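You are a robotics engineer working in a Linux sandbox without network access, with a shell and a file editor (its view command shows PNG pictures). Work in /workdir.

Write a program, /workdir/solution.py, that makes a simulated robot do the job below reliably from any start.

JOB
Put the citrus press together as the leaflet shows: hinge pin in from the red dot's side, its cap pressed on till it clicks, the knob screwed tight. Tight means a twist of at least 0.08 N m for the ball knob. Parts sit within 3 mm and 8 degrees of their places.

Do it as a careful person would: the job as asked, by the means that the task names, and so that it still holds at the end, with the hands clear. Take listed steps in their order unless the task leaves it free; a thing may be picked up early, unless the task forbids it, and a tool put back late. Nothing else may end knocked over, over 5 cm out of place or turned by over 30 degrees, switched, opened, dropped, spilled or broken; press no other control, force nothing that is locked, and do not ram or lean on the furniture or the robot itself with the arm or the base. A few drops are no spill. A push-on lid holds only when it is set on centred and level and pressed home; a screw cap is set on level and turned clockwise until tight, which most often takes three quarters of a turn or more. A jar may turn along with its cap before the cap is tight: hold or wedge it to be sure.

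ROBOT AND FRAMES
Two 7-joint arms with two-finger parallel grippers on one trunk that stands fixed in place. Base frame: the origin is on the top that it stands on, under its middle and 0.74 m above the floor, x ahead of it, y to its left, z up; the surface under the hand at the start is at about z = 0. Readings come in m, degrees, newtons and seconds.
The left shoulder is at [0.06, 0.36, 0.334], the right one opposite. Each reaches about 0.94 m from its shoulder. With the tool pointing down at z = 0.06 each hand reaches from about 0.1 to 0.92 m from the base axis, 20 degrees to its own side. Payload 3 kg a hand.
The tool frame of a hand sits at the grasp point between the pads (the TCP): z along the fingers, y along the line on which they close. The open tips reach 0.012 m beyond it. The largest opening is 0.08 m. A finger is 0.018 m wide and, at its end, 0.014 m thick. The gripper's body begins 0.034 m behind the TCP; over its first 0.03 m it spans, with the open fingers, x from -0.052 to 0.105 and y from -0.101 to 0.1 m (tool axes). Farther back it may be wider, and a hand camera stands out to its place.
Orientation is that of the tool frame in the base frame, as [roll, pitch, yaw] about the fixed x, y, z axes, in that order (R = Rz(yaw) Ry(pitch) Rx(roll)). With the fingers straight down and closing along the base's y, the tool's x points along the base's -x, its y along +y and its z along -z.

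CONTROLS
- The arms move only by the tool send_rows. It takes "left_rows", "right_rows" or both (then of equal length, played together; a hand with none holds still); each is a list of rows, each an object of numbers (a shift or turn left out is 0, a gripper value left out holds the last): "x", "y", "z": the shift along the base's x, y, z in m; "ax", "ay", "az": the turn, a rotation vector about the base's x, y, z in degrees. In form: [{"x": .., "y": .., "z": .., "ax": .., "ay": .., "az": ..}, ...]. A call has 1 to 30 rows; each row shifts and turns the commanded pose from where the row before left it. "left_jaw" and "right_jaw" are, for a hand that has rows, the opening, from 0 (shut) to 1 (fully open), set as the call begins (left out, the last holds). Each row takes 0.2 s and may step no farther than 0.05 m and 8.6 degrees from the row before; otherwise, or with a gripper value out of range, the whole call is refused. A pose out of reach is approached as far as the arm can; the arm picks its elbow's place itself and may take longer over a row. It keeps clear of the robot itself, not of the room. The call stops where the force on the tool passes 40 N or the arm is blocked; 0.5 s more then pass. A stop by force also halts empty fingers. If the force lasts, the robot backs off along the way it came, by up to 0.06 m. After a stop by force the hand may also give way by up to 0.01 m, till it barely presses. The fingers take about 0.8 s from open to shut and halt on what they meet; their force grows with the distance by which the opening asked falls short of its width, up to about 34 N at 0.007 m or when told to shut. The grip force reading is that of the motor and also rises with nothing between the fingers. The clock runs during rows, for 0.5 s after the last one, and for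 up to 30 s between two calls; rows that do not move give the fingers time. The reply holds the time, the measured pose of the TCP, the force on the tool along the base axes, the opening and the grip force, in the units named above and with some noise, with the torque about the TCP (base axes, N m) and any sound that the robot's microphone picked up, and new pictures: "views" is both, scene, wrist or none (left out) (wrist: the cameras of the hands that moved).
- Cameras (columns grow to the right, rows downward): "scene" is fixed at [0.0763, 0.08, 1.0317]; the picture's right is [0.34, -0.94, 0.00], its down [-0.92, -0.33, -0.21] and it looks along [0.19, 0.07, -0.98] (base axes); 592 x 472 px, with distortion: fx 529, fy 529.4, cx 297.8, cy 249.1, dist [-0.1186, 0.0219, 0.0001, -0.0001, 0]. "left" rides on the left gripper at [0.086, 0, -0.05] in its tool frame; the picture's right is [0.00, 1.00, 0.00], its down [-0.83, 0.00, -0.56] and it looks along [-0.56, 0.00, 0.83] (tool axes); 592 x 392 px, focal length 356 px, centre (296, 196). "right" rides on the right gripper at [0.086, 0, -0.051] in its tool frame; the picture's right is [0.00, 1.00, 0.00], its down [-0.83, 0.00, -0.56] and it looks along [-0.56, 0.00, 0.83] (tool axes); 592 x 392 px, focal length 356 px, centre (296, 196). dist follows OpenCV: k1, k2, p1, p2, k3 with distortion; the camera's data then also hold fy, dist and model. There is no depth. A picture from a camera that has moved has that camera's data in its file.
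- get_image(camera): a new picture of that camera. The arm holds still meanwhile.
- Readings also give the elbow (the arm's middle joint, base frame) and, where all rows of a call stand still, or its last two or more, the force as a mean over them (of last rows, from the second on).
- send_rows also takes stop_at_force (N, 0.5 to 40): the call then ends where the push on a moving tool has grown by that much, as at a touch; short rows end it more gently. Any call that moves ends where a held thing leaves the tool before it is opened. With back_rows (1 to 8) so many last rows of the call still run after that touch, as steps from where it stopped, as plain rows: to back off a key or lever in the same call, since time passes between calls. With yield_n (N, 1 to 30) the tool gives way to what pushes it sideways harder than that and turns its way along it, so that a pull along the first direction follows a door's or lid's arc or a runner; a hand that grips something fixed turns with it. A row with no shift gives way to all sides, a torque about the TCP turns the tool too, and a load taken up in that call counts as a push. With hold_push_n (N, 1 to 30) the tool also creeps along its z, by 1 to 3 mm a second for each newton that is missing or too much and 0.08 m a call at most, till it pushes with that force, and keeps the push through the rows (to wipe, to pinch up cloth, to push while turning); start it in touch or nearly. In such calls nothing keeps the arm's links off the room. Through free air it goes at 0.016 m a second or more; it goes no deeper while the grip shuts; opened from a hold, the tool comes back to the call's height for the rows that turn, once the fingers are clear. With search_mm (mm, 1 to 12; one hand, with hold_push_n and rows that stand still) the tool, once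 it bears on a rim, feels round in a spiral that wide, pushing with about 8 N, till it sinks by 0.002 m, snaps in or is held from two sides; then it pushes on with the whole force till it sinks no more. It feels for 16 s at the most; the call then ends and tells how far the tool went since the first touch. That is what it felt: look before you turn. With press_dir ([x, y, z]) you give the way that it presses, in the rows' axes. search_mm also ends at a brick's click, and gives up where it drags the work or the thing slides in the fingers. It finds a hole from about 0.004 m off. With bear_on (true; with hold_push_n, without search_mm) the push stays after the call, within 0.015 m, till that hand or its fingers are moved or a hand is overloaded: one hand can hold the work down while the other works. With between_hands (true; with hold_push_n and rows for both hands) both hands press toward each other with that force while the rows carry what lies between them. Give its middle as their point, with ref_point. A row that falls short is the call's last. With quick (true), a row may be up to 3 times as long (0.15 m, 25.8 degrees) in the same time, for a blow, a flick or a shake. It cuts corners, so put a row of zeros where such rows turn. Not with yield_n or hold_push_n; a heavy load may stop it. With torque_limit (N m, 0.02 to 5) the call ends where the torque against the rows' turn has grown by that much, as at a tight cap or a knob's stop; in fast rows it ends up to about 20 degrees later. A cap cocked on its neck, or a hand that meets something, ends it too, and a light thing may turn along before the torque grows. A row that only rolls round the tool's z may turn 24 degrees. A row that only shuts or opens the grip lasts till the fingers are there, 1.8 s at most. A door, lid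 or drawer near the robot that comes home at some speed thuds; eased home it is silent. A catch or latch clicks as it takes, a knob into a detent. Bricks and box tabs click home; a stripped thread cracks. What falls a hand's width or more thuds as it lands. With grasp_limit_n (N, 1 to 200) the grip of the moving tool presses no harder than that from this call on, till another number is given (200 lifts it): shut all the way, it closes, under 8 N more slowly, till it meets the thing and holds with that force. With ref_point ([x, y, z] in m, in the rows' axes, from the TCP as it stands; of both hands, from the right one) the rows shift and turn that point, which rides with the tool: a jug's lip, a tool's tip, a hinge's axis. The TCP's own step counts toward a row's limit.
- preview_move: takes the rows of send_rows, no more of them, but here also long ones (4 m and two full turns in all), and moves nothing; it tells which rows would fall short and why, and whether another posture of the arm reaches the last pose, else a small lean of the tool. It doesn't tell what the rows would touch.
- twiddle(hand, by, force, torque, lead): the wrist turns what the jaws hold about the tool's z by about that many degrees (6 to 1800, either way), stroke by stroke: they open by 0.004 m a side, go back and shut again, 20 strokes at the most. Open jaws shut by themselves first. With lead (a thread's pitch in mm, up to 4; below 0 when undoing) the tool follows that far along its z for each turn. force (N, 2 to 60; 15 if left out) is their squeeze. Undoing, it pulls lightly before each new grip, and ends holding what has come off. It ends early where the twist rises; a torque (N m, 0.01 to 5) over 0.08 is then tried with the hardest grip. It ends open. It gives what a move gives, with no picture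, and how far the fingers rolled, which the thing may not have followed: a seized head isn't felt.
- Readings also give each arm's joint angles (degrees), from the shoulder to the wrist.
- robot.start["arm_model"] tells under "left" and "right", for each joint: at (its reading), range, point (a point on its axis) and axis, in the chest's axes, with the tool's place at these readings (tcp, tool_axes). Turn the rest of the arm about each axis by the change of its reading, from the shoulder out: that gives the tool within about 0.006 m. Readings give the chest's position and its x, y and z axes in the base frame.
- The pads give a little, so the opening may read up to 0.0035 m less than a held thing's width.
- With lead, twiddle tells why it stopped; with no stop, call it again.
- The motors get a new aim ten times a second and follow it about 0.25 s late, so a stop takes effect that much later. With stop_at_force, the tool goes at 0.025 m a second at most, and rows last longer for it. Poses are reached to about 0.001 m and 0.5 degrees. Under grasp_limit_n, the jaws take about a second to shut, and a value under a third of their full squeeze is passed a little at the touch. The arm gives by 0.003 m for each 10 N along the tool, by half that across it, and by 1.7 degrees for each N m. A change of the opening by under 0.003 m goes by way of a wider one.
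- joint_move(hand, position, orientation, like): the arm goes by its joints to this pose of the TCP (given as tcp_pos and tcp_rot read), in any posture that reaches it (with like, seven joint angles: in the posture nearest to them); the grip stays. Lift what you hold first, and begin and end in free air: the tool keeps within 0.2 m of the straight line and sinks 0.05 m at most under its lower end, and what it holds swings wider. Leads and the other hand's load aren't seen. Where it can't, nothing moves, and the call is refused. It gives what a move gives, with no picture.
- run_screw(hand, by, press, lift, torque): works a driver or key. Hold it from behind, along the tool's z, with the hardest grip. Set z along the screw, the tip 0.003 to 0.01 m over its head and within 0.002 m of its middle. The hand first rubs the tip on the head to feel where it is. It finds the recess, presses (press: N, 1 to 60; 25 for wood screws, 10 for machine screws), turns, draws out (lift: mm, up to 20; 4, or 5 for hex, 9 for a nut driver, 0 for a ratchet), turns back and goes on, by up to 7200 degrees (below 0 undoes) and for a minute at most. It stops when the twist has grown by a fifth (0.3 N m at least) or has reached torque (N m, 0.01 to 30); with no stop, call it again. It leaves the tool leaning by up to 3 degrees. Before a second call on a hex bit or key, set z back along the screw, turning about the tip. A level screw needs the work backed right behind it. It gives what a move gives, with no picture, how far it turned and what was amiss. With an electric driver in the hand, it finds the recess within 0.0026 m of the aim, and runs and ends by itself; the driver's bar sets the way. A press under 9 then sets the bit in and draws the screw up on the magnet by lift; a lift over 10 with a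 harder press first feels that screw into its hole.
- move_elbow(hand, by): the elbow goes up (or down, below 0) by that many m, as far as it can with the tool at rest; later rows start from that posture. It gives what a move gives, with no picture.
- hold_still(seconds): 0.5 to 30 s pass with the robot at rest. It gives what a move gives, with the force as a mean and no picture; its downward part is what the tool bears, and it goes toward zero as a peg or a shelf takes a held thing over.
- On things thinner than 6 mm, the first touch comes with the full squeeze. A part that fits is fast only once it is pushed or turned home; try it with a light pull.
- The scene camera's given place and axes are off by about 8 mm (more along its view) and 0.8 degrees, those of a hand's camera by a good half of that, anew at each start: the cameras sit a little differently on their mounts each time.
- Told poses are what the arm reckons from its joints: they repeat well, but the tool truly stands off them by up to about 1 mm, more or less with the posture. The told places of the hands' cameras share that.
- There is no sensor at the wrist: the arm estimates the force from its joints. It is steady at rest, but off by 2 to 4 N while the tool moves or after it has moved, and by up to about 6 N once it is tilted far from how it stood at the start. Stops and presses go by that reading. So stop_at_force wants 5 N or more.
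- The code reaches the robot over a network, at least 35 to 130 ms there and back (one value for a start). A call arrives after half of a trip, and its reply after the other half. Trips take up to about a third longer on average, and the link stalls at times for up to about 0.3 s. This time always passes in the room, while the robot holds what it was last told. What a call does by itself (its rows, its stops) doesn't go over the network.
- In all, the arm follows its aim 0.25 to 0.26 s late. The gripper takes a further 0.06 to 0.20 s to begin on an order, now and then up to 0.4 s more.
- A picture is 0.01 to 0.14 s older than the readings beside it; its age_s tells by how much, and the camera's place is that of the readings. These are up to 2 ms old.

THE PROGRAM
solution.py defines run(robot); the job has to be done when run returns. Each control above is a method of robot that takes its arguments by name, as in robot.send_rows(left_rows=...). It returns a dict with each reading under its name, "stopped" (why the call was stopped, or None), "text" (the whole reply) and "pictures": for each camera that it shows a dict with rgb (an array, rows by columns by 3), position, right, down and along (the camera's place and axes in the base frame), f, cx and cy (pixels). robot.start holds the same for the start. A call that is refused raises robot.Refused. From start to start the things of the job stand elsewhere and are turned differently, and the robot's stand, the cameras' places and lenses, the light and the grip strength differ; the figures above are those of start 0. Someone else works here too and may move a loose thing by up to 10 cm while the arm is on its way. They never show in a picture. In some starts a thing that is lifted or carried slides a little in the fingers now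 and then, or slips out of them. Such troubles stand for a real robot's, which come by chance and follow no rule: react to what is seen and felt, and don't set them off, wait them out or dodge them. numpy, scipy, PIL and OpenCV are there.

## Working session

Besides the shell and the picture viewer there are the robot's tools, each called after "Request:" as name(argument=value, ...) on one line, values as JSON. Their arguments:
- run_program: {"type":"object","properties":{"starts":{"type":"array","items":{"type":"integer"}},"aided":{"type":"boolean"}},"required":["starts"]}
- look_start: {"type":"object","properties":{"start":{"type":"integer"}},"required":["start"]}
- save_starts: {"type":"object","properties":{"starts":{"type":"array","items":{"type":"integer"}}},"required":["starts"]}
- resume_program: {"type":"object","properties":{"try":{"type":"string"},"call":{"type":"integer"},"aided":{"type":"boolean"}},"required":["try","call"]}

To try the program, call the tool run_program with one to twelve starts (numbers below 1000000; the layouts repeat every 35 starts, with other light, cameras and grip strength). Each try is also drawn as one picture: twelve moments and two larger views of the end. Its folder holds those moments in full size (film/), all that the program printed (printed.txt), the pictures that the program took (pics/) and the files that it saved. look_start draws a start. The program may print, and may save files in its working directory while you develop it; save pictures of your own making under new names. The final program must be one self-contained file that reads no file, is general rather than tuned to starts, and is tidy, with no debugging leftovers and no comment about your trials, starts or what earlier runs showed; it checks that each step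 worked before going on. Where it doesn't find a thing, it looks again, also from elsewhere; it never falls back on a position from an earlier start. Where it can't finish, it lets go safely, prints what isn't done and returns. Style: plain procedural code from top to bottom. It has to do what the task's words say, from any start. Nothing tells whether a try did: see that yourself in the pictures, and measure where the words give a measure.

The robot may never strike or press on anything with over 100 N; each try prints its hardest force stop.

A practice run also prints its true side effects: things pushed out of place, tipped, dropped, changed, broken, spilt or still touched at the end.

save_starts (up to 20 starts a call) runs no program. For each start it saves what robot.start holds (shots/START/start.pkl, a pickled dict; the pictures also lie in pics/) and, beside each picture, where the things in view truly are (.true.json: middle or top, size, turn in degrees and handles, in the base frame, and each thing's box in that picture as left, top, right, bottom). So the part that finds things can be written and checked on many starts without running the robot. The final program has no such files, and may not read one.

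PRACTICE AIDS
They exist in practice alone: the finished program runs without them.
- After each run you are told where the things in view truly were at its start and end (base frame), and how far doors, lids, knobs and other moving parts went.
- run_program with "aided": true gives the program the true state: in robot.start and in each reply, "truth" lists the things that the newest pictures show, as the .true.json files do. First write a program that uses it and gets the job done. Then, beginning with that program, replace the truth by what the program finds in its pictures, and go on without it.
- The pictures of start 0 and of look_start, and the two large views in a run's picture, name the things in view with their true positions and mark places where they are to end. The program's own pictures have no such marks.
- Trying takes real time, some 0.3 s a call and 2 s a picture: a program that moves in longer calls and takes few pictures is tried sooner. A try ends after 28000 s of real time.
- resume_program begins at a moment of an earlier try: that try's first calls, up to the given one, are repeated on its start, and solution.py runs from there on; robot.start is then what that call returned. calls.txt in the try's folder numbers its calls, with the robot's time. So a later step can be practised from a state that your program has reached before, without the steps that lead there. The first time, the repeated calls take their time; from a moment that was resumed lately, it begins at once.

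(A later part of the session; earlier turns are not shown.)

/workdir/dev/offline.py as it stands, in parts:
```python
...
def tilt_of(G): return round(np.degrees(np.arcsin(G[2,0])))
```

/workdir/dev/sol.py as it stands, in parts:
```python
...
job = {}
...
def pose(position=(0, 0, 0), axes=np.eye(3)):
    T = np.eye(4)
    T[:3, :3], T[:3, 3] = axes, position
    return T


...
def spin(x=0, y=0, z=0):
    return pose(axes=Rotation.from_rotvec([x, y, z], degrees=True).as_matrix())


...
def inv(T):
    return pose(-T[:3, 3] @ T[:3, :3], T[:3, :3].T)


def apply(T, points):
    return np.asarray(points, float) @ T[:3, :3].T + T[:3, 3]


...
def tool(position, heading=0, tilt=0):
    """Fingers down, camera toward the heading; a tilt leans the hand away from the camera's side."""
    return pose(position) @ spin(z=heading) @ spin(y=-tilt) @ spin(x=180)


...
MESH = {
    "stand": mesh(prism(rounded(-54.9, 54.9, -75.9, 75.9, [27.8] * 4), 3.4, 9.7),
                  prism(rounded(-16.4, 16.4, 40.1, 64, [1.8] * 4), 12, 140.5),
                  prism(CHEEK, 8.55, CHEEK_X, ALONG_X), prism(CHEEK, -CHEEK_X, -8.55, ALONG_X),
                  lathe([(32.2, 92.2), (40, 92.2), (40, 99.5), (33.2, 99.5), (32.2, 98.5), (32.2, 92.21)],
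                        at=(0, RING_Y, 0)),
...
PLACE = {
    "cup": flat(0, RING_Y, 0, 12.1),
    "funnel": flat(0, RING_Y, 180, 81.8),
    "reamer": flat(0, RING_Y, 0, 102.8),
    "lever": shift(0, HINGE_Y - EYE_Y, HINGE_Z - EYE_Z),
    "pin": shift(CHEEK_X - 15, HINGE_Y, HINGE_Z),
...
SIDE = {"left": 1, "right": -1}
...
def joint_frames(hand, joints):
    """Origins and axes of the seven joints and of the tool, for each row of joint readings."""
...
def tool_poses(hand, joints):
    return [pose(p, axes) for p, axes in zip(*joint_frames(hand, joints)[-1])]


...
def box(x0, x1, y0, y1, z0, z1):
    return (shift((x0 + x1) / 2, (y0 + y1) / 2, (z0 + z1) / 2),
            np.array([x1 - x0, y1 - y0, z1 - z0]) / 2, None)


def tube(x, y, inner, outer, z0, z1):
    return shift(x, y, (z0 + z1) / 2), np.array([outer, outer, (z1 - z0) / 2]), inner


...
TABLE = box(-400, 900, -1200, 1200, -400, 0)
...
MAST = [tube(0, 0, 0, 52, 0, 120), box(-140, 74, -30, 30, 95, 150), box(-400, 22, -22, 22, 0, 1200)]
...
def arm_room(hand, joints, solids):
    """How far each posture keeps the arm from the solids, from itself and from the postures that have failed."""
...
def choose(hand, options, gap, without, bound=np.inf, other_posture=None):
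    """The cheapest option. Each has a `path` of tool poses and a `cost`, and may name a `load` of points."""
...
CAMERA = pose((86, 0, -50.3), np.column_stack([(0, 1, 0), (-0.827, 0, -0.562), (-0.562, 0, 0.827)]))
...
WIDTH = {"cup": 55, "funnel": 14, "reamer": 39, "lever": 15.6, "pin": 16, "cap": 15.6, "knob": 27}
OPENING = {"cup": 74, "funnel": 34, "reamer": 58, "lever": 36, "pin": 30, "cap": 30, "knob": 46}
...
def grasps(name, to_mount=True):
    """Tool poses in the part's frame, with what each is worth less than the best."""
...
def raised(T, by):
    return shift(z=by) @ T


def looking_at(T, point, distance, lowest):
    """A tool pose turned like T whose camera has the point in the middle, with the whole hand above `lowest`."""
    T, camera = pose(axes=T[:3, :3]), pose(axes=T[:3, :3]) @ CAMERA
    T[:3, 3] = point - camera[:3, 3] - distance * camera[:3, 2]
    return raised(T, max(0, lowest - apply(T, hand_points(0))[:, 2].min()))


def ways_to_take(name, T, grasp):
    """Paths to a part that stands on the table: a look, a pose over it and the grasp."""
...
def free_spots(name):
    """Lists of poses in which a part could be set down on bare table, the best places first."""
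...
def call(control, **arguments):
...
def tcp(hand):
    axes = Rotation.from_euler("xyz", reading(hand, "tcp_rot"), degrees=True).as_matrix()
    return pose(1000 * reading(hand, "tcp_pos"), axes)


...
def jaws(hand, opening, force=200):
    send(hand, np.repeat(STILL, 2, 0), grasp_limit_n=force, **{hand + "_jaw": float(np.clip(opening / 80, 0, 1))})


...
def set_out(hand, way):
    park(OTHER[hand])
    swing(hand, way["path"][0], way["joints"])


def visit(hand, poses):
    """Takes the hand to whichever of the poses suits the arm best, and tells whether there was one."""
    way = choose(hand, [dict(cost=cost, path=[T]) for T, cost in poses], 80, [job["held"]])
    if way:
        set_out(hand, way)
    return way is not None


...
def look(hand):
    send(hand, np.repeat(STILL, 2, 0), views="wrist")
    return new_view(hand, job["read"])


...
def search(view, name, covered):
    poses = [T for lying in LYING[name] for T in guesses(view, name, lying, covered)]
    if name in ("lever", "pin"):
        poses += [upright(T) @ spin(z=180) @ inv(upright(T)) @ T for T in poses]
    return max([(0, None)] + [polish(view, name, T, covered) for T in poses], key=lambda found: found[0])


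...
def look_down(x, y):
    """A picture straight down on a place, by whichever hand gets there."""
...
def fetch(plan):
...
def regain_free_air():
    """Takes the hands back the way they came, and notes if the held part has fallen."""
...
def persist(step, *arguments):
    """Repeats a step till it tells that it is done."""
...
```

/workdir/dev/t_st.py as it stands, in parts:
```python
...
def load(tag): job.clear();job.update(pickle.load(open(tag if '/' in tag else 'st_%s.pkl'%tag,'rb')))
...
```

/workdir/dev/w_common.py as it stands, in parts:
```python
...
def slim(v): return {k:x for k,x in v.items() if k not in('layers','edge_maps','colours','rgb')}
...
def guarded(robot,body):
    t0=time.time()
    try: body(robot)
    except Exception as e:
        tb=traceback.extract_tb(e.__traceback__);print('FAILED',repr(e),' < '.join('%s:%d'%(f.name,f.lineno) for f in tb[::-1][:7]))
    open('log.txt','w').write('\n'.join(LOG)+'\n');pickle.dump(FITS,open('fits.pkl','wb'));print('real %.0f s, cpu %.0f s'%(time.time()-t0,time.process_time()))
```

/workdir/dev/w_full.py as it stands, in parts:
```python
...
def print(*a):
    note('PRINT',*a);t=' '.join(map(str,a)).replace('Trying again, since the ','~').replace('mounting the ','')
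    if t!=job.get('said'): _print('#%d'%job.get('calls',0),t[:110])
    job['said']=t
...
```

View /workdir/dev/m1.png

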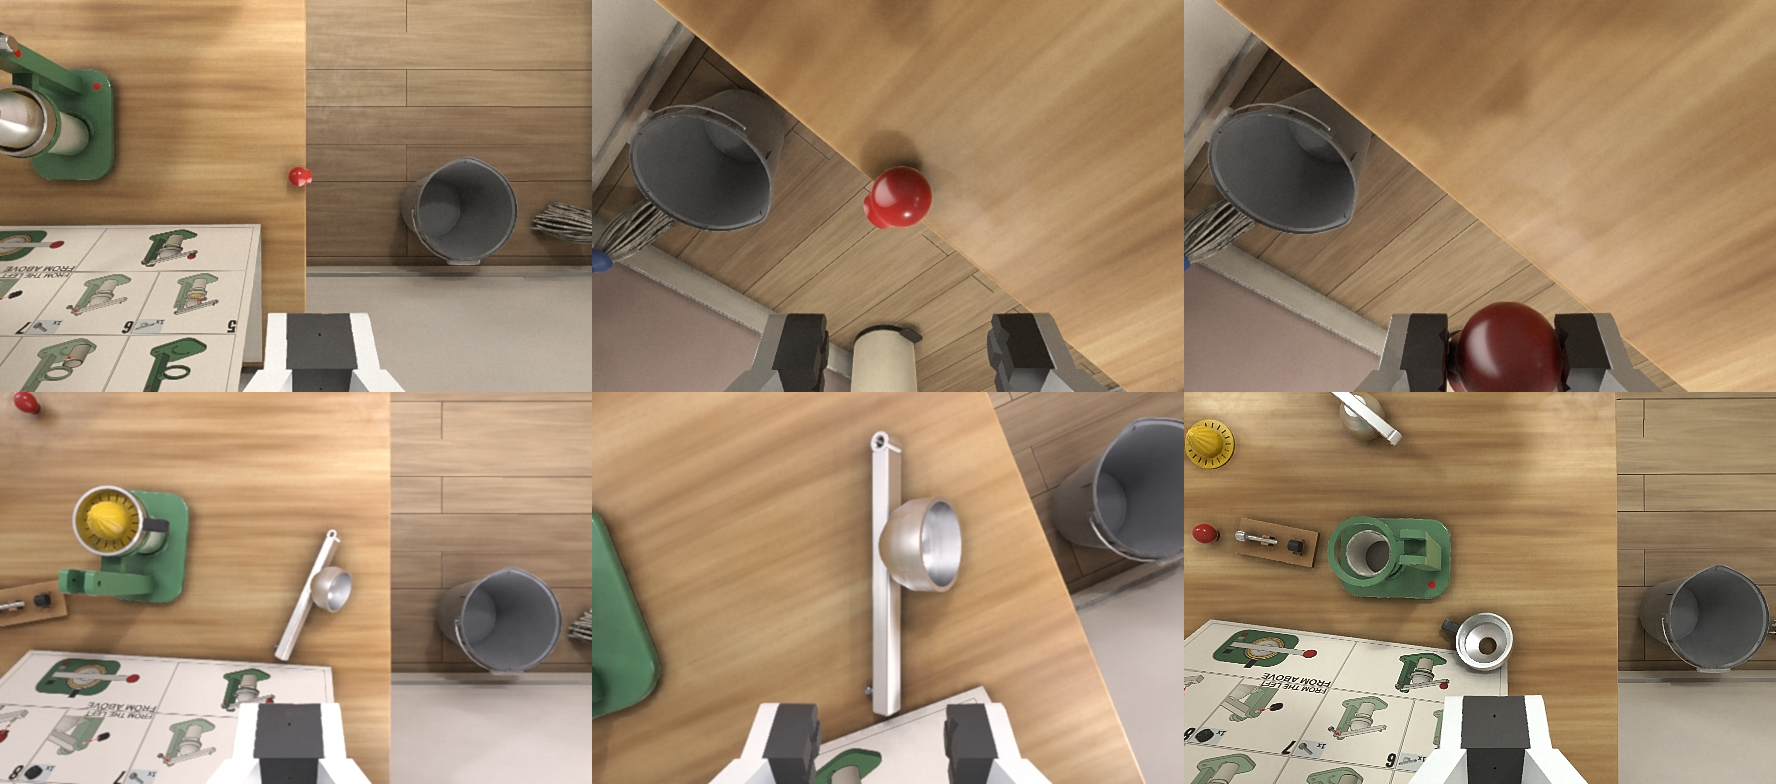

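```bash
cd /workdir/dev && cat offline.py | head -60; cat devtools.py | head -60; cat build.py; python3 - <<'E'
import json,glob
f=sorted(glob.glob('/workdir/shots/0/pics/*scene*.true.json'))[0]
print(json.dumps(json.load(open(f)))[:900])
E
```

```text
from sol import *
import layouts
NAME={'green press stand':'stand','juice cup':'cup','juice funnel':'funnel','reamer cone':'reamer','press lever':'lever','hinge pin':'pin','pin cap':'cap','ball knob':'knob','pin rest':'rest','citrus press leaflet':'leaflet'}
def from_truth(things):
    at={};T={NAME[t['name']]:t for t in things if t['name'] in NAME}
    for n,t in T.items():
        x,y,z=np.array(t['centre'])*1e3;yaw=t['yaw']
        if n=='funnel': at[n]=flat(x,y,yaw)@shift(-13)
        elif n=='pin': at[n]=flat(x,y,yaw-11,z)
        elif n=='cap': at[n]=flat(x,y,yaw-157,z)
        elif n=='leaflet': at[n]=flat(x,y,yaw+90)@shift(-96.5)
        else: at[n]=flat(x,y,yaw)
    if 'rest' not in at and 'pin' in at: at['rest']=at['pin']@shift(-17.6,0,-20)
    return at
def setup(s):
    job.clear();job['at']=from_truth(layouts.truth(s).values());job['clutter']=[]
    if 'reamer' not in job['at']: job['at']['reamer']=flat(420,280)
    job['mounted']=['stand'];job['checked']=[];job['fast']=[]
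    L=job['at'].pop('leaflet');job['boards']=leaflet_hull(L)+leaflet_hull(shift(L[0,3],L[1,3]-550));job['set down']=[];job['shunned']={h:[] for h in SIDE};job.update(held=None,holder=None)
    job['table']=(-400,max(440,max(T[1,3] for T in job['at'].values())+50))
def tilt_of(G): return round(np.degrees(np.arcsin(G[2,0])))
"""Helpers for practice runs: truth, logs."""
import sys,pickle,numpy as np,os,time
sys.path.insert(0,'/workdir/dev')
import layouts
def which_layout(robot):
    T={t['name']:t for t in robot.start['truth']};best=None
    for s in layouts.STARTS:
        L=layouts.truth(s);d=[np.linalg.norm(np.array(L[n]['centre'])-T[n]['centre']) for n in T if n in L]
        if d and(best is None or np.median(d)<best[0]): best=(np.median(d),s)
    return best
def slim(view): return {k:(v.astype(np.uint8) if k=='rgb' else v) for k,v in view.items() if k not in('layers','edge_maps')}
import glob,sys
src='\n'.join(open(f).read().rstrip('\n')+'\n' for f in sorted(glob.glob('/workdir/dev/src/*.py')))
open('/workdir/dev/sol.py','w').write(src)
if len(sys.argv)>1:
    extra='' if sys.argv[1]=='final' else '\n\n'+open('/workdir/dev/w_common.py').read()+open('/workdir/dev/'+sys.argv[1]).read()
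    open('/workdir/solution.py','w').write(src+extra)
{"time_s": 0.0, "things": [{"name": "green press stand", "centre": [0.421, 0.112, 0.08], "size": [0.11, 0.152, 0.159], "yaw": 90.0, "tilt": 0, "foot_top_z": [0.0, 0.159], "box": [301, 159, 368, 241]}, {"name": "juice cup", "centre": [0.227, 0.379, 0.031], "size": [0.056, 0.056, 0.062], "yaw": 143.0, "tilt": 0, "foot_top_z": [0.0, 0.062], "box": [157, 227, 191, 262]}, {"name": "juice funnel", "centre": [0.22, 0.114, 0.016], "size": [0.102, 0.076, 0.032], "yaw": 100.0, "tilt": 0, "foot_top_z": [0.0, 0.032], "box": [276, 275, 329, 314]}, {"name": "reamer cone", "centre": [0.428, -0.009, 0.018], "size": [0.069, 0.069, 0.036], "yaw": -164.0, "tilt": 0, "foot_top_z": [0.0, 0.036], "box": [375, 202, 409, 235]}, {"name": "press lever", "centre": [0.375, 0.338, 0.031], "size": [0.057, 0.189, 0.062], "yaw": 25.0, "tilt": 0, "foot_top_z": [0.0, 0.062], "box": [173, 172, 269, 204]}, {"name": "hinge 
```

```bash
cd /workdir/dev && cat > t_stable.py <<'E'
from sol import *
from scipy.spatial import ConvexHull
for name,com in [('lever',(0,5,33)),('lever',(0,12,26)),('reamer',(0,0,10)),('cup',(0,0,27)),('funnel',(6,0,19)),('pin',(11,0,0))]:
    P=MESH[name]['points'];H=ConvexHull(P);out={}
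    for eq,s in zip(H.equations,H.simplices):
        n=eq[:3];c=np.array(com,float);d=-(n@c+eq[3]);p=c+d*n
        w=np.linalg.lstsq(np.vstack([P[s].T,np.ones(3)]),np.append(p,1),rcond=None)[0]
        if (w>-0.02).all(): out[tuple(np.round(-n,2))]=round(d,1)
    print(name,com)
    seen=set()
    for up,d in out.items():
        key=(round(np.degrees(np.arccos(up[0 if name=='pin' else 2]))),)+((np.sign(up[0]),up[1]) if name=='lever' else ())
        if key not in seen: seen.add(key);print('   up',[float(u) for u in up],'h',d,key[0])
E
python3 t_stable.py
```

```text
lever (0, 5, 33)
   up [0.0, 0.4, 0.92] h 35.7 23
   up [0.84, -0.01, -0.54] h 16.8 123
   up [-0.84, -0.01, -0.54] h 16.8 123
   up [0.55, 0.37, 0.74] h 38.2 42
   up [0.03, 0.39, 0.92] h 35.7 23
   up [-0.55, 0.37, 0.74] h 38.2 42
   up [-0.03, 0.39, 0.92] h 35.7 23
   up [0.0, -0.07, -1.0] h 22.8 180
   up [-0.0, -0.0, 1.0] h 33.0 0
lever (0, 12, 26)
   up [0.84, -0.01, -0.54] h 20.5 123
   up [-0.84, -0.01, -0.54] h 20.5 123
   up [0.0, -0.07, -1.0] h 29.3 180
   up [-0.0, -0.0, 1.0] h 26.0 0
reamer (0, 0, 10)
   up [0.24, 0.7, -0.68] h 20.6 133
   up [0.14, 0.7, -0.7] h 20.6 134
   up [-0.0, -0.0, 1.0] h 10.0 0
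   up [-0.0, -0.0, -1.0] h 26.0 180
cup (0, 0, 27)
   up [-1.0, -0.07, 0.04] h 26.7 88
   up [0.0, 0.0, -1.0] h 34.8 180
   up [0.0, 0.0, 1.0] h 27.0 0
funnel (6, 0, 19)
   up [-0.4, 0.0, 0.91] h 20.6 24
   up [-0.4, 0.03, 0.92] h 20.6 23
   up [-0.5, 0.86, 0.0] h 35.0 90
   up [-0.0, -0.0, -1.0] h 13.0 180
   up [-0.0, 0.0, 1.0] h 19.0 0
pin (11, 0, 0)
   up [0.12, 0.63, 0.77] h 7.3 83
   up [-1.0, 0.0, 0.0] h 16.0 180
   up [1.0, 0.0, 0.0] h 37.9 0
```

```bash
cd /workdir/dev && cat > w_drop.py <<'E'
DATA=[]
def truth_of(name):
    r=call('get_image',camera='scene')
    for t in r['truth']:
        if offline.NAME.get(t['name'])==name: return t
def close(middle,side,tilt,distance):
    poses=[(looking_at(tool((0,0,0),side+turn,t),middle,distance,90),abs(turn)/30+abs(t-tilt)/15) for turn in (-60,-30,0,30,60) for t in (tilt-15,tilt,tilt+15)]
    for hand in sorted(SIDE,key=parked):
        if visit(hand,poses): return [look(hand)]
    return []
def drop(name,rng):
    at=job['at'];plan=None
    for grasp,cost in grasps(name,False)[:6]:
        for hand in sorted(SIDE,key=parked):
            take=choose(hand,ways_to_take(name,at[name],grasp),OPENING[name],[name],plan['take']['cost']-1 if plan else 12)
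            if take: plan=dict(name=name,hand=hand,take=take,grasp=grasp)
    if not plan: return
    fetch(plan);hand=plan['hand'];kind=rng.choice(['rest','rest','plate','tilt'] if name in('pin','cap') else ['plate','tilt','tilt','high'] if name=='knob' else ['tilt','tilt','tilt','high'])
    if kind!='rest':
        spot=apply(at['stand'],(rng.choice([-42,42]),rng.uniform(-60,40),0)) if kind=='plate' else next(free_spots(name))[0][:3,3]
        opts=[]
        for h in range(0,360,30):
            if kind=='tilt':
                T=pose((*spot[:2],125))@spin(z=h)@(spin(x=rng.choice([-1,1])*rng.uniform(45,60)) if name!='cup' else spin(y=-55))@tool((0,0,0),0,offline.tilt_of(plan['grasp']))
            else: T=tool((*spot[:2],rng.uniform(170,220)),h,offline.tilt_of(plan['grasp']))
            opts.append(dict(cost=0,path=[T]))
        way=choose(hand,opts,WIDTH[name],[name])
        if way: set_out(hand,way)
    where=tcp(hand)[:3,3];jaws(hand,80);job.update(held=None,holder=None);del at[name];call('hold_still',seconds=3)
    views=look_down(np.clip(where[0]+40,150,440),where[1])
    t=[t for t in job['read']['truth'] if offline.NAME.get(t['name'])==name]
    if not t:
        t=[truth_of(name)]
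        if not t[0]: print(name,kind,'lost');return
        views+=look_down(np.clip(t[0]['centre'][0]*1e3+40,150,440),t[0]['centre'][1]*1e3)
    t=t[0];c=np.array(t['centre'])*1e3
    if c[2]<0: print(name,kind,'floor');return
    job['clutter'].append(box(c[0]-20,c[0]+20,c[1]-20,c[1]+20,0,65))
    d={'lever':330,'cup':260,'funnel':260,'reamer':240}.get(name,190);near=[]
    for side,tilt in((180,34),(90,0),(270,0)): near+=close(c*[1,1,0]+[0,0,12],side,tilt,d)
    t2=[t for t in job['read']['truth'] if offline.NAME.get(t['name'])==name]
    DATA.append(dict(name=name,kind=kind,where=where,truth=t,truth2=t2,top=[slim(v) for v in views],near=[slim(v) for v in near],job=pickle.loads(pickle.dumps({k:v for k,v in job.items() if k not in('robot','read')}))))
    pickle.dump(DATA,open('drops.pkl','wb'))
    print(name,kind,'went %.0f'%np.linalg.norm((c-where)[:2]),'z %.0f'%c[2],'tilt',t['tilt'])
    job['clutter'].pop();r={'lever':70,'funnel':45,'cup':35,'reamer':35}.get(name,20);job['clutter'].append(tube(c[0],c[1],0,r,0,c[2]*2))
def body(robot):
    job.clear()
    job.update({"set down": []}, robot=robot, read=robot.start, heard="", at={}, boards=[], clutter=[], held=None,
               holder=None, mounted=["stand"], checked=[], fast=[], eye={hand: inv(CAMERA) for hand in SIDE})
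    job["sent"] = {hand: tcp(hand) for hand in SIDE}
    job["rounds"], job["chance"] = dict.fromkeys(PLACE, 0), np.random.default_rng(0)
    job["shunned"] = {hand: [] for hand in SIDE}
    job["trail"] = {hand: [raised(tcp(hand), max(0, 360 - tcp(hand)[2, 3]))] for hand in SIDE}
    persist(explore);rng=np.random.default_rng(int(job['at']['stand'][0,3]*10))
    for name in ['pin','cap','knob','lever','reamer','funnel','cup']:
        try:
            regain_free_air()
            if name in job['at']: drop(name,rng)
        except Trouble as e:
            print(name,str(e)[:60])
            if job['held']: jaws(job['holder'],80);job['at'].pop(job['held'],0);job.update(held=None,holder=None)
def run(robot): guarded(robot,body)
E
python3 build.py w_drop.py
```

```text
(no output)
```

Request:
run_program(starts=[0,28,30,31,7,16], aided=true)

```text
start 0: the program ran to its end; ended at 499 s after 247 calls; force stops 0; side effects: none; picture: runs/042_start0/film.png
truly, at the start (base frame, m): green press stand middle [0.421, 0.112, 0.08], turned 90.0 degrees; juice cup middle [0.227, 0.379, 0.031], turned 143.0 degrees; juice funnel middle [0.22, 0.114, 0.016], turned 100.0 degrees; reamer cone middle [0.428, -0.009, 0.018], turned -164.0 degrees; press lever middle [0.375, 0.338, 0.031], turned 25.0 degrees; hinge pin middle [0.295, -0.073, 0.02], turned -64.0 degrees; pin cap middle [0.282, -0.023, 0.02], turned 82.0 degrees; ball knob middle [0.185, -0.04, 0.015], turned -127.0 degrees; citrus press leaflet middle [0.623, 0.084, 0.133], turned -89.0 degrees; pin rest middle [0.29, -0.056, 0.01], turned -75.0 degrees; hexagon drive nut middle [0.41, -0.25, 0.007], turned -80.0 degrees
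truly, at the end (base frame, m): green press stand middle [0.421, 0.112, 0.08], turned 90.0 degrees; juice cup middle [0.228, 0.379, 0.031], turned 143.0 degrees; juice funnel middle [0.153, 0.192, 0.016], turned 57.0 degrees; reamer cone middle [0.426, -0.041, 0.018], turned -90.0 degrees; press lever middle [0.451, 0.273, 0.019], turned 162.0 degrees; hinge pin middle [0.117, -0.25, 0.006], turned 172.0 degrees; pin cap middle [0.077, -0.111, 0.008], turned 119.0 degrees; ball knob middle [0.185, -0.04, 0.015], turned -127.0 degrees; citrus press leaflet middle [0.623, 0.084, 0.133], turned -89.0 degrees; pin rest middle [0.29, -0.056, 0.01], turned -75.0 degrees; mill spindle middle [0.455, -0.516, 0.027], turned -90.0 degrees
pin tilt went 97 z 6 tilt 97
cap tilt went 130 z 8 tilt 90
knob no free way for the right arm
lever tilt went 81 z 19 tilt 126
reamer tilt went 7 z 18 tilt 0
funnel tilt went 92 z 16 tilt 0
cup tilt went 1 z 31 tilt 0
real 573 s, cpu 58 s

start 28: the program ran to its end; ended at 454 s after 237 calls; force stops 0; side effects: cp cap on the floor; picture: runs/042_start28/film.png
truly, at the start (base frame, m): green press stand middle [0.398, 0.178, 0.08], turned -2.0 degrees; juice cup middle [0.336, 0.344, 0.031], turned -144.0 degrees; juice funnel middle [0.523, 0.443, 0.016], turned -54.0 degrees; reamer cone middle [0.236, -0.085, 0.018], turned 9.0 degrees; press lever middle [0.19, 0.118, 0.031], turned -40.0 degrees; hinge pin middle [0.372, -0.006, 0.02], turned -90.0 degrees; pin cap middle [0.382, 0.045, 0.02], turned 56.0 degrees; ball knob middle [0.364, -0.082, 0.015], turned -71.0 degrees; citrus press leaflet middle [0.605, 0.112, 0.133], turned -97.0 degrees; pin rest middle [0.376, 0.011, 0.01], turned -101.0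 degrees; hexagon drive nut middle [0.41, -0.2, 0.007], turned -80.0 degrees; guide bush middle [0.32, -0.2, 0.009], turned -90.0 degrees; brass band middle [0.43, -0.285, 0.004], turned -90.0 degrees; burr ring middle [0.335, -0.28, 0.014], turned -55.0 degrees
truly, at the end (base frame, m): green press stand middle [0.398, 0.178, 0.08], turned -2.0 degrees; juice cup middle [0.27, 0.346, 0.031], turned 156.0 degrees; juice funnel middle [0.393, 0.425, 0.016], turned -179.0 degrees; reamer cone middle [0.27, -0.089, 0.018], turned 10.0 degrees; press lever middle [0.232, 0.174, 0.019], turned 52.0 degrees; hinge pin middle [0.372, -0.007, 0.02], turned -78.0 degrees; ball knob middle [0.159, -0.079, 0.014], turned -84.0 degrees; citrus press leaflet middle [0.605, 0.112, 0.133], turned -97.0 degrees; pin rest middle [0.376, 0.011, 0.01], turned -101.0 degrees
pin rest went 24 z 20 tilt 90
cap tilt floor
knob tilt went 99 z 14 tilt 86
lever tilt went 65 z 19 tilt 126
reamer high went 1 z 18 tilt 0
funnel tilt went 76 z 16 tilt 0
cup high went 1 z 31 tilt 0
real 540 s, cpu 46 s

start 30: the program ran to its end; ended at 444 s after 238 calls; force stops 0; side effects: none; picture: runs/042_start30/film.png
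truly, at the start (base frame, m): green press stand middle [0.397, 0.132, 0.08], turned 92.0 degrees; juice cup middle [0.285, 0.43, 0.031], turned -172.0 degrees; juice funnel middle [0.389, 0.398, 0.016], turned 70.0 degrees; reamer cone middle [0.435, -0.05, 0.018], turned -133.0 degrees; press lever middle [0.313, 0.279, 0.031], turned -82.0 degrees; hinge pin middle [0.243, 0.036, 0.02], turned -79.0 degrees; pin cap middle [0.244, 0.088, 0.02], turned 67.0 degrees; ball knob middle [0.281, 0.156, 0.015], turned -94.0 degrees; citrus press leaflet middle [0.623, 0.242, 0.133], turned -90.0 degrees
truly, at the end (base frame, m): green press stand middle [0.397, 0.132, 0.08], turned 92.0 degrees; juice cup middle [0.226, 0.401, 0.027], turned -173.0 degrees; juice funnel middle [0.335, 0.277, 0.016], turned -98.0 degrees; reamer cone middle [0.496, -0.09, 0.018], turned 121.0 degrees; press lever middle [0.529, 0.159, 0.019], turned 4.0 degrees; hinge pin middle [0.128, -0.323, 0.006], turned -52.0 degrees; pin cap middle [0.403, -0.008, 0.008], turned -151.0 degrees; ball knob middle [0.278, -0.47, 0.014], turned 150.0 degrees; pin rest middle [0.244, 0.054, 0.01], turned -90.0 degrees; citrus press leaflet middle [0.644, 0.244, 0.133], turned -87.0 degrees
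pin tilt went 136 z 6 tilt 97
cap plate went 101 z 8 tilt 90
knob the right arm was stopped: stopped (right hand): the held th
lever the right arm was stopped: stopped (right hand): the held th
reamer high went 1 z 18 tilt 0
funnel tilt went 67 z 16 tilt 0
cup tilt went 45 z 27 tilt 88
real 502 s, cpu 45 s

start 31: the program ran to its end; ended at 388 s after 202 calls; force stops 0; side effects: none; picture: runs/042_start31/film.png
truly, at the start (base frame, m): green press stand middle [0.394, 0.1, 0.08], turned -81.0 degrees; juice cup middle [0.131, 0.158, 0.031], turned 158.0 degrees; juice funnel middle [0.405, 0.336, 0.016], turned -167.0 degrees; reamer cone middle [0.217, -0.007, 0.018], turned -118.0 degrees; press lever middle [0.335, 0.212, 0.031], turned -90.0 degrees; hinge pin middle [0.462, -0.078, 0.02], turned -84.0 degrees; pin cap middle [0.467, -0.026, 0.02], turned 62.0 degrees; ball knob middle [0.351, -0.122, 0.015], turned 39.0 degrees; citrus press leaflet middle [0.626, 0.165, 0.133], turned -89.0 degrees; pin rest middle [0.464, -0.06, 0.01], turned -95.0 degrees; hexagon drive nut middle [0.41, -0.25, 0.007], turned -80.0 degrees
truly, at the end (base frame, m): green press stand middle [0.394, 0.1, 0.08], turned -81.0 degrees; juice cup middle [0.121, 0.136, 0.031], turned 117.0 degrees; juice funnel middle [0.403, 0.4, 0.016], turned 135.0 degrees; press lever middle [0.335, 0.212, 0.031], turned -90.0 degrees; pin cap middle [0.467, -0.026, 0.02], turned 63.0 degrees; pin rest middle [0.464, -0.06, 0.01], turned -95.0 degrees; guide bush middle [0.32, -0.25, 0.009], turned -90.0 degrees
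pin tilt went 93 z 6 tilt 97
knob high went 0 z 15 tilt 0
reamer tilt went 50 z 18 tilt 0
funnel tilt went 73 z 16 tilt 0
cup high went 1 z 31 tilt 0
real 453 s, cpu 43 s

start 7: the program ran to its end; ended at 421 s after 222 calls; force stops 0; side effects: none; picture: runs/042_start7/film.png
truly, at the start (base frame, m): green press stand middle [0.37, 0.081, 0.08], turned -93.0 degrees; juice cup middle [0.186, 0.336, 0.031], turned 91.0 degrees; juice funnel middle [0.349, 0.353, 0.016], turned 16.0 degrees; reamer cone middle [0.198, -0.067, 0.018], turned -114.0 degrees; press lever middle [0.303, 0.236, 0.031], turned -85.0 degrees; hinge pin middle [0.362, -0.091, 0.02], turned -90.0 degrees; pin cap middle [0.372, -0.04, 0.02], turned 56.0 degrees; ball knob middle [0.085, 0.182, 0.015], turned -47.0 degrees; salt mill leaflet middle [0.574, -0.46, 0.133], turned -90.0 degrees; citrus press leaflet middle [0.565, 0.173, 0.133], turned -91.0 degrees; brass band middle [0.38, -0.335, 0.004], turned -90.0 degrees; mill spindle middle [0.405, -0.516, 0.027], turned -90.0 degrees; hexagon drive nut middle [0.36, -0.25, 0.007], turned -80.0 degrees; spindle rest middle [0.405, -0.557, 0.014], turned -90.0 degrees; burr ring middle [0.285, -0.33, 0.014], turned -55.0 degrees; mill foot middle [0.29, -0.43, 0.015], turned -90.0 degrees
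truly, at the end (base frame, m): green press stand middle [0.37, 0.081, 0.08], turned -93.0 degrees; juice cup middle [0.185, 0.337, 0.031], turned 89.0 degrees; juice funnel middle [0.279, 0.344, 0.016], turned 170.0 degrees; reamer cone middle [0.176, -0.056, 0.018], turned -51.0 degrees; press lever middle [0.217, 0.207, 0.019], turned 57.0 degrees; hinge pin middle [0.359, -0.105, 0.018], turned -101.0 degrees; pin cap middle [0.44, 0.14, 0.008], turned 13.0 degrees; ball knob middle [0.085, 0.181, 0.015], turned -47.0 degrees
pin the pin does not sit in the fingers as it should
cap plate went 54 z 8 tilt 90
knob joint_move was refused: it found no way there; nothing moved
lever tilt went 77 z 19 tilt 126
reamer tilt went 27 z 18 tilt 0
funnel tilt went 86 z 16 tilt 0
cup joint_move was refused: it found no way there; nothing moved
real 487 s, cpu 44 s

start 16: the program ran to its end; ended at 454 s after 237 calls; force stops 0; side effects: none; picture: runs/042_start16/film.png
truly, at the start (base frame, m): green press stand middle [0.372, 0.09, 0.08], turned -83.0 degrees; juice cup middle [0.351, 0.209, 0.031], turned -82.0 degrees; juice funnel middle [0.342, 0.336, 0.016], turned -143.0 degrees; reamer cone middle [0.395, -0.109, 0.018], turned -7.0 degrees; press lever middle [0.151, 0.108, 0.031], turned 3.0 degrees; hinge pin middle [0.263, -0.104, 0.02], turned -100.0 degrees; pin cap middle [0.282, -0.055, 0.02], turned 46.0 degrees; ball knob middle [0.105, -0.07, 0.015], turned 1.0 degrees; citrus press leaflet middle [0.577, 0.147, 0.133], turned -92.0 degrees; pin rest middle [0.27, -0.087, 0.01], turned -111.0 degrees
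truly, at the end (base frame, m): green press stand middle [0.372, 0.09, 0.08], turned -83.0 degrees; juice cup middle [0.326, 0.215, 0.027], turned -63.0 degrees; juice funnel middle [0.342, 0.336, 0.016], turned -143.0 degrees; reamer cone middle [0.4, -0.157, 0.018], turned 175.0 degrees; press lever middle [0.198, 0.184, 0.019], turned 61.0 degrees; hinge pin middle [0.263, -0.104, 0.02], turned -97.0 degrees; pin cap middle [0.282, -0.057, 0.02], turned 159.0 degrees; ball knob middle [0.398, 0.136, 0.027], turned -105.0 degrees; citrus press leaflet middle [0.577, 0.147, 0.133], turned -92.0 degrees; pin rest middle [0.27, -0.087, 0.01], turned -111.0 degrees; salt mill leaflet middle [0.574, -0.46, 0.133], turned -90.0 degrees; hexagon drive nut middle [0.36, -0.25, 0.007], turned -80.0 degrees; guide bush middle [0.27, -0.25, 0.009], turned -90.0 degrees; mill spindle middle [0.405, -0.516, 0.027], turned -90.0 degrees
pin rest went 24 z 20 tilt 90
cap rest went 2 z 20 tilt 90
knob plate went 1 z 27 tilt 0
lever tilt went 93 z 19 tilt 126
reamer tilt went 25 z 18 tilt 0
cup tilt went 21 z 27 tilt 88
real 494 s, cpu 44 s
```

```bash
cd /workdir/dev; head -c 600 ../runs/041_start31/calls.txt; grep -h -A1 -B3 "^REFUSED" ../runs/041_*/log.txt ../runs/042_*/log.txt | grep -E "REFUSED" | cut -c1-220; grep -h "^REFUSED" ../runs/040_*/log.txt | cut -c1-200 | sort | uniq -c | head -20
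```

```text
1 1.6 s send_rows
2 2.5 s send_rows
3 4.4 s joint_move
4 6.2 s joint_move
5 7.7 s joint_move
6 8.7 s send_rows
7 10.3 s joint_move
8 11.3 s send_rows
9 13.0 s joint_move
10 14.6 s joint_move
11 16.5 s joint_move
12 18.5 s joint_move
13 20.4 s joint_move
14 21.4 s send_rows
15 23.0 s joint_move
16 23.9 s send_rows
17 25.9 s joint_move
18 26.8 s send_rows
19 50.2 s joint_move
20 51.7 s joint_move
21 52.7 s send_rows
22 55.1 s joint_move
23 56.2 s send_rows
24 58.7 s joint_move
25 59.7 s send_rows
26 63.8 s joint_move
27 66.4 s joint_move
28 68.2 s joint_move
29 70.2 s joint_move
30 72.3 s joint_REFUSED deliver/set_out/swing/hop left {'like': [-36.0, -31.0, 26.0, 163.0, -138.0, -20.0, -36.0]} from [-27.0, -28.0, 33.0, 158.0, -76.0, 30.0, -52.0]
REFUSED deliver/set_out/swing/hop left {'like': [48.0, -35.0, -35.0, 163.0, 133.0, -22.0, 33.0]} from [23.0, -33.0, -12.0, 162.0, 63.0, -4.0, 5.0]
REFUSED deliver/set_out/swing/hop left {'like': [38.0, -35.0, -32.0, 159.0, 107.0, -14.0, -2.0]} from [23.0, -33.0, -12.0, 162.0, 63.0, -4.0, 5.0]
REFUSED deliver/set_out/swing/hop left {'like': [34.0, -53.0, -53.0, 135.0, 109.0, -24.0, 22.0]} from [23.0, -40.0, -22.0, 155.0, 74.0, 13.0, 20.0]
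REFUSED deliver/set_out/swing/hop left {'like': [58.0, 7.0, -48.0, 120.0, 18.0, 96.0, -19.0]} from [51.0, -16.0, -88.0, 139.0, 56.0, 81.0, -17.0]
REFUSED deliver/set_out/swing/hop left {'like': [-63.0, -20.0, 32.0, 159.0, -94.0, -21.0, -77.0]} from [-66.0, 10.0, 42.0, 158.0, -136.0, -4.0, -84.0]
REFUSED drop/set_out/swing/hop right {'like': [55.0, 16.0, 18.0, 133.0, 22.0, 22.0, -22.0]} from [55.0, 28.0, 30.0, 131.0, 50.0, 18.0, 65.0]
REFUSED set_out/park/swing/hop right {'like': [-4.0, -58.0, 6.0, 116.0, 6.0, 128.0, 4.0]} from [-0.0, -31.0, 18.0, 116.0, 12.0, 115.0, 32.0]
      1 REFUSED advance/set_out/swing/hop left {'like': [-18.0, -23.0, 39.0, 151.0, 93.0, 18.0, -74.0]} from [14.0, 7.0, 38.0, 135.0, 149.0, -26.0, -162.0]
      1 REFUSED advance/set_out/swing/hop left {'like': [-19.0, -1.0, 33.0, 142.0, 103.0, 10.0, -84.0]} from [14.0, 7.0, 38.0, 135.0, 149.0, -26.0, -162.0]
      1 REFUSED advance/set_out/swing/hop left {'like': [-34.0, -6.0, 69.0, 152.0, 96.0, 16.0, -75.0]} from [-25.0, 20.0, 88.0, 150.0, 125.0, -21.0, -119.0]
      1 REFUSED advance/set_out/swing/hop left {'like': [32.0, -29.0, -64.0, 160.0, 130.0, -12.0, 12.0]} from [18.0, -22.0, -53.0, 162.0, 76.0, 10.0, 4.0]
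      1 REFUSED advance/set_out/swing/hop left {'like': [56.0, -63.0, -52.0, 165.0, 126.0, -29.0, 9.0]} from [19.0, -39.0, -34.0, 160.0, 86.0, 5.0, 5.0]
      1 REFUSED set_out/park/swing/hop left {'like': [-8.0, -60.0, -5.0, 118.0, 35.0, 79.0, 53.0]} from [12.0, -35.0, -5.0, 119.0, 35.0, 77.0, 64.0]
      1 REFUSED set_out/park/swing/hop left {'like': [23.0, -59.0, 10.0, 117.0, 37.0, 167.0, 68.0]} from [29.0, -35.0, 0.0, 119.0, 36.0, 121.0, 71.0]
      1 REFUSED set_out/park/swing/hop right {'like': [-30.0, -62.0, -1.0, 114.0, -3.0, 76.0, 24.0]} from [-6.0, -28.0, 9.0, 105.0, -10.0, 70.0, 15.0]
      1 REFUSED visit/set_out/swing/hop left {'like': [-65.0, -54.0, 3.0, 103.0, 25.0, 68.0, -10.0]} from [-70.0, -30.0, 1.0, 105.0, 12.0, 72.0, -5.0]
      1 REFUSED withdraw/set_out/swing/hop left {'like': [-101.0, 11.0, 66.0, 149.0, 158.0, -27.0, 0.0]} from [-72.0, -18.0, 48.0, 158.0, 93.0, 15.0, -15.0]
      1 REFUSED withdraw/set_out/swing/hop left {'like': [-47.0, 7.0, 14.0, 119.0, 34.0, 25.0, 94.0]} from [-38.0, -5.0, -7.0, 144.0, 26.0, -10.0, 22.0]
      1 REFUSED withdraw/set_out/swing/hop left {'like': [-62.0, 3.0, 24.0, 146.0, 93.0, -19.0, 64.0]} from [-38.0, -5.0, -7.0, 144.0, 26.0, -10.0, 22.0]
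      1 REFUSED withdraw/set_out/swing/hop left {'like': [-8.0, -2.0, -35.0, 150.0, -98.0, -6.0, -29.0]} from [-31.0, -16.0, -5.0, 150.0, -40.0, 16.0, -4.0]
      1 REFUSED withdraw/set_out/swing/hop left {'like': [-9.0, -3.0, -35.0, 150.0, -99.0, -17.0, 26.0]} from [-42.0, -19.0, 2.0, 151.0, -39.0, -6.0, 42.0]
      1 REFUSED withdraw/set_out/swing/hop left {'like': [-94.0, -13.0, 62.0, 149.0, 115.0, -12.0, 92.0]} from [-99.0, -36.0, 67.0, 149.0, 70.0, 3.0, 80.0]
      1 REFUSED withdraw/set_out/swing/hop left {'like': [10.0, 23.0, -56.0, 135.0, 58.0, 3.0, 48.0]} from [-38.0, -5.0, -7.0, 144.0, 26.0, -10.0, 22.0]
      1 REFUSED withdraw/set_out/swing/hop left {'like': [17.0, 11.0, -65.0, 149.0, -156.0, -27.0, -54.0]} from [19.0, -19.0, -74.0, 140.0, -106.0, 8.0, -61.0]
      1 REFUSED withdraw/set_out/swing/hop left {'like': [19.0, 13.0, -65.0, 148.0, -157.0, -29.0, 84.0]} from [21.0, -12.0, -67.0, 152.0, -124.0, 8.0, -29.0]
      1 REFUSED withdraw/set_out/swing/hop left {'like': [22.0, 12.0, -70.0, 149.0, -155.0, -27.0, 6.0]} from [21.0, -12.0, -67.0, 152.0, -124.0, 8.0, -29.0]
      1 REFUSED withdraw/set_out/swing/hop left {'like': [40.0, -16.0, -109.0, 139.0, -151.0, -13.0, -87.0]} from [19.0, -19.0, -74.0, 140.0, -106.0, 8.0, -61.0]
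```

```bash
cd /workdir/dev && grep -n -B8 -A1 "held thing left" ../runs/042_start30/log.txt | grep -E "#[0-9]+" | cut -c1-250 | sed -E 's/\{.*\} ->/->/' ; grep -n -B6 "does not sit" ../runs/042_start7/log.txt | cut -c1-200
```

```text
301-#123 249s drop/fetch/jaws r -> [280.2, 156.5, 19.6] gap 26.4 F [-1.2, 1.6, 1.4] 
302-#124 250s drop/fetch/move r -> [280.0, 156.3, 29.4] gap 26.4 F [-1.8, 1.7, 1.6] 
303-#125 251s drop/fetch/move r -> [280.3, 155.7, 74.5] gap 26.4 F [-2.0, 2.3, -0.5] 
304-#126 252s fetch/look_at_load/look r -> [280.1, 155.8, 74.0] gap 26.4 F [-1.6, 2.7, -0.3] 
308-#127 255s drop/set_out/swing/hop r -> [211.8, 155.9, 213.7] gap 26.4 F [-0.3, 1.3, -0.1] J [44.0, 12.0, 23.0, 124.0, 29.0, 55.0, -109.0] 
309:#128 257s drop/set_out/swing/hop r -> [111.1, 135.2, 128.2] gap 0.0 F [-2.4, 3.0, -1.4] J [42.0, 24.0, 27.0, 129.0, 53.0, 58.0, -45.0] stopped (right hand): the held thing left the tool; the 
310-#129 259s guarded/body/jaws r -> [111.0, 135.2, 128.3] gap 79.9 F [-2.7, 3.3, -0.3] 
322-#139 273s drop/fetch/jaws r -> [327.1, 281.1, 53.3] gap 15.6 F [-0.3, -1.4, 6.9] 
323-#140 274s drop/fetch/move r -> [326.0, 280.3, 58.9] gap 15.6 F [-0.2, 1.6, 0.2] 
324-#141 275s drop/fetch/move r -> [325.9, 280.5, 105.1] gap 15.6 F [0.0, 0.7, -1.4] 
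325-#142 276s fetch/look_at_load/look r -> [325.9, 280.7, 104.9] gap 15.6 F [-0.4, 1.1, -1.3] 
329-#143 280s drop/set_out/swing/hop r -> [472.1, 154.6, 369.1] gap 15.6 F [1.3, 1.4, -1.3] J [23.0, 23.0, 39.0, 88.0, -28.0, 77.0, -22.0] 
330:#144 282s drop/set_out/swing/hop r -> [406.9, 217.6, 291.5] gap 0.0 F [0.2, 1.8, -0.9] J [30.0, 34.0, 40.0, 84.0, -28.0, 77.0, 20.0] stopped (right hand): the held thing left the tool; the com
331-#145 283s guarded/body/jaws r -> [408.4, 217.0, 292.8] gap 79.9 F [-0.2, 1.2, 1.4] 
```

```bash
cd /workdir/dev && cat > t_ref.py <<'E'
from sol import *
import glob,re
ok=[];bad=[]
for f in glob.glob('/workdir/runs/0[34]*/log.txt'):
    for l in open(f):
        m=re.search(r"REFUSED \S+ (\w+) \{'like': (\[[^\]]*\])\} from (\[[^\]]*\])",l)
        if m: bad.append((m.group(1),np.array(eval(m.group(2))),np.array(eval(m.group(3)))));continue
        m=re.search(r"hop (l|r) \{'like': (\[[^\]]*\])\}.* J (\[[^\]]*\])",l)
        if m: ok.append(({'l':'left','r':'right'}[m.group(1)],np.array(eval(m.group(2))),np.array(eval(m.group(3)))))
job['shunned']={h:[] for h in SIDE}
def feat(h,j):
    T=tool_poses(h,j)[0];w=joint_frames(h,j)[5][0][0]
    return [np.hypot(T[0,3]-60,T[1,3]-360*SIDE[h]),T[2,3],T[2,2],arm_room(h,j[None],[TABLE]+MAST)[0]]
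print(len(ok))
for h,j,f in bad: print(h[0],j.astype(int),np.round(feat(h,j),1),'| path min room',round(min(arm_room(h,np.linspace(f,j,10),[TABLE]+MAST)),0),'sink',round(min(f_[2,3] for f_ in tool_poses(h,np.array([f,j])))-min(T[2,3] for T in tool_poses(h,np.linspace(f,j,10)))))
J=np.array([j for h,j,_ in ok]);print('j6<0',(J[:,5]<0).sum(),'j2<-52',(J[:,1]<-52).sum(),'z>700',sum(feat(h,j)[1]>700 for h,j,_ in ok))
import itertools
for h,j,r in [o for o in ok if o[1][5]<-5][::6]+[o for o in ok if o[1][1]<-54][::3]: print('ok',h[0],j.astype(int),np.round(feat(h,j),1),abs(j-r).max())
E
python3 t_ref.py
```

```text
5293
l [  18    9    4  160  156  -25 -195] [176.6  94.5  -1.   50.8] | path min room 51.0 sink 1
l [ -97  -24  103  161 -153  -25   99] [172.9  93.5  -1.   28.4] | path min room 28.0 sink 4
l [ -10   10   34  162  146  -26 -183] [174.7  92.9  -1.   58.4] | path min room 58.0 sink 5
l [  83   24  -77  161 -153  -25   99] [172.9  93.5  -1.   19.1] | path min room 19.0 sink 25
l [   4    9   20  161  151  -26 -189] [174.8  95.8  -1.   54. ] | path min room 54.0 sink 0
l [  87   32  -85  163 -138  -29   81] [177.3  94.8  -1.   20.3] | path min room 20.0 sink 30
l [ -93  -32   95  163 -138  -29   81] [177.3  94.8  -1.   29.6] | path min room 27.0 sink 1
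r [ 55  16  18 133  22  22 -22] [556.6 145.3  -1.   61.5] | path min room 45.0 sink 0
r [ -4 -58   6 116   6 128   4] [133.  627.3  -1.   64. ] | path min room 64.0 sink 0
r [  1  -6  73 141 -83 130  10] [380.7 468.8   0.5  64. ] | path min room 64.0 sink 0
l [ -36  -31   26  163 -138  -20  -36] [301.3 222.7  -0.9  50.6] | path min room 49.0 sink 0
l [ 48 -35 -35 163 133 -22  33] [304.7 224.6  -0.9  37.2] | path min room 37.0 sink 0
l [ 38 -35 -32 159 107 -14  -2] [397.9 292.9  -0.7  64. ] | path min room 64.0 sink 0
l [ 34 -53 -53 135 109 -24  22] [ 4.979e+02  4.407e+02 -4.000e-01  6.400e+01] | path min room 64.0 sink 0
l [ 56 -63 -52 165 126 -29   9] [300.7 253.   -0.7  12.4] | path min room 12.0 sink 0
l [ 32 -29 -64 160 130 -12  12] [321.  158.9  -0.9  46. ] | path min room 46.0 sink 0
r [-30 -62  -1 114  -3  76  24] [ 2.293e+02  7.985e+02 -6.000e-01  6.400e+01] | path min room 64.0 sink 0
l [-18 -23  39 151  93  18 -74] [481.9 312.7  -0.7  64. ] | path min room 64.0 sink 0
l [-19  -1  33 142 103  10 -84] [514.  226.4  -0.7  64. ] | path min room 64.0 sink 0
l [-34  -6  69 152  96  16 -75] [446.6 171.3  -0.8  64. ] | path min room 64.0 sink 2
l [-101   11   66  149  158  -27    0] [275.1 126.8  -1.   60. ] | path min room 60.0 sink 1
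l [ -8  -2 -35 150 -98  -6 -29] [449.2 195.4  -0.9  64. ] | path min room 64.0 sink 0
l [  40  -16 -109  139 -151  -13  -87] [428.  184.5  -0.8  64. ] | path min room 64.0 sink 0
l [  17   11  -65  149 -156  -27  -54] [277.2 126.1  -1.   64. ] | path min room 64.0 sink 0
l [-62   3  24 146  93 -19  64] [471.  210.2  -0.8  64. ] | path min room 64.0 sink 0
l [ 10  23 -56 135  58   3  48] [581.4 209.8  -0.8  64. ] | path min room 64.0 sink 4
l [-47   7  14 119  34  25  94] [657.6 343.8  -0.8  64. ] | path min room 64.0 sink 3
l [-94 -13  62 149 115 -12  92] [435.8 246.8  -0.8  64. ] | path min room 64.0 sink 0
l [ -9  -3 -35 150 -99 -17  26] [442.8 220.4  -0.8  64. ] | path min room 64.0 sink 0
l [  22   12  -70  149 -155  -27    6] [280.  127.9  -1.   62.9] | path min room 63.0 sink 0
l [   7   11  -55  147 -159  -29 -141] [278.8 127.3  -1.   64. ] | path min room 64.0 sink 0
l [  19   13  -65  148 -157  -29   84] [274.4 126.8  -1.   64. ] | path min room 64.0 sink 0
l [ 23 -59  10 117  37 167  68] [133.5 639.8  -0.7  64. ] | path min room 64.0 sink 0
l [-65 -54   3 103  25  68 -10] [ 2.599e+02  8.928e+02 -4.000e-01  6.170e+01] | path min room 62.0 sink 0
l [ -8 -60  -5 118  35  79  53] [ 2.490e+02  7.805e+02 -5.000e-01  6.400e+01] | path min room 64.0 sink 0
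r [ -47   13   90  163  -72   39 -190] [318.6  87.4  -0.9  -2. ] | path min room -2.0 sink 3
r [  2 -58  -4 123  30   8 -63] [2.73e+02 9.43e+02 3.00e-01 6.40e+01] | path min room 64.0 sink 0
r [-64  15 111  87 -42  96  33] [551.9 602.3  -0.9  64. ] | path min room 64.0 sink 0
l [-127   80   87  163  -67   98   51] [210.6 107.8  -0.9   1.4] | path min room 1.0 sink 0
l [-127   80   87  163  -67   98   51] [210.6 107.8  -0.9   1.4] | path min room 1.0 sink 0
l [-127   80   87  163  -67   98   51] [210.6 107.8  -0.9   1.4] | path min room 1.0 sink 0
l [-127   80   87  163  -67   98   51] [210.6 107.8  -0.9   1.4] | path min room 1.0 sink 0
l [-127   80   87  163  -67   98   51] [210.6 107.8  -0.9   1.4] | path min room 1.0 sink 0
l [-127   80   87  163  -67   98   51] [210.6 107.8  -0.9   1.4] | path min room 1.0 sink 0
l [-127   80   87  163  -67   98   51] [210.6 107.8  -0.9   1.4] | path min room 1.0 sink 0
l [-127   80   87  163  -67   98   51] [210.6 107.8  -0.9   1.4] | path min room 1.0 sink 0
l [-127   80   87  163  -67   98   51] [210.6 107.8  -0.9   1.4] | path min room 1.0 sink 0
l [-127   80   87  163  -67   98   51] [210.6 107.8  -0.9   1.4] | path min room 1.0 sink 0
l [  31  -27   14  162 -158  -17  -95] [288.5 214.5  -0.9  49.4] | path min room 49.0 sink 0
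l [ 58   7 -48 120  18  96 -19] [413.2 279.9  -0.7  64. ] | path min room 64.0 sink 0
l [-63 -20  32 159 -94 -21 -77] [405.  248.1  -0.8  51.8] | path min room 52.0 sink 0
j6<0 50 j2<-52 35 z>700 122
ok l [-29 -29  30 151 -93  -6  56] [470.5 353.4  -0.6  64. ] 4.0
ok l [  53  -11    6  155 -151  -18   70] [315.8 182.9  -0.9  64. ] 5.0
ok l [   7   12   59  154  151  -22 -147] [249.1  98.8  -1.   64. ] 4.0
ok r [ 16 -18  26 154 -68 -20 -50] [484.7 329.5  -0.6  64. ] 1.0
ok l [ -22    6    2  154 -130  -11  -84] [326.5 104.6  -1.   64. ] 2.0
ok r [  72   -8    0  166 -152  -10  -45] [235.5 117.9  -1.   48.1] 5.0
ok r [ -14  -10   94  157 -155  -25 -183] [227.8 119.2  -1.   43. ] 1.0
ok r [-56 -61  -1  97  15 107   6] [ 1.223e+02  8.115e+02 -8.000e-01  5.050e+01] 61.0
ok l [-11 -60  -9 147   0  78  91] [286.9 485.8  -1.   64. ] 1.0
ok l [-104  -62   94  168   42   44  -27] [298.3 150.3  -0.8  52.1] 4.0
ok l [-45 -62  42 154  36  76  28] [327.1 354.4  -1.   18.9] 1.0
ok r [-53 -55   6 125  43 116  -2] [244.3 618.7  -0.8  64. ] 1.0
ok l [-17 -55  56 164  49  65  90] [313.1 231.9  -1.   64. ] 1.0
ok r [ 27 -55  18 146 -39  58 -41] [ 3.624e+02  5.603e+02 -5.000e-01  6.400e+01] 1.0
ok r [ -40  -61   33  150 -113   -1 -147] [ 4.210e+02  5.172e+02 -1.000e-01  4.080e+01] 1.0
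```

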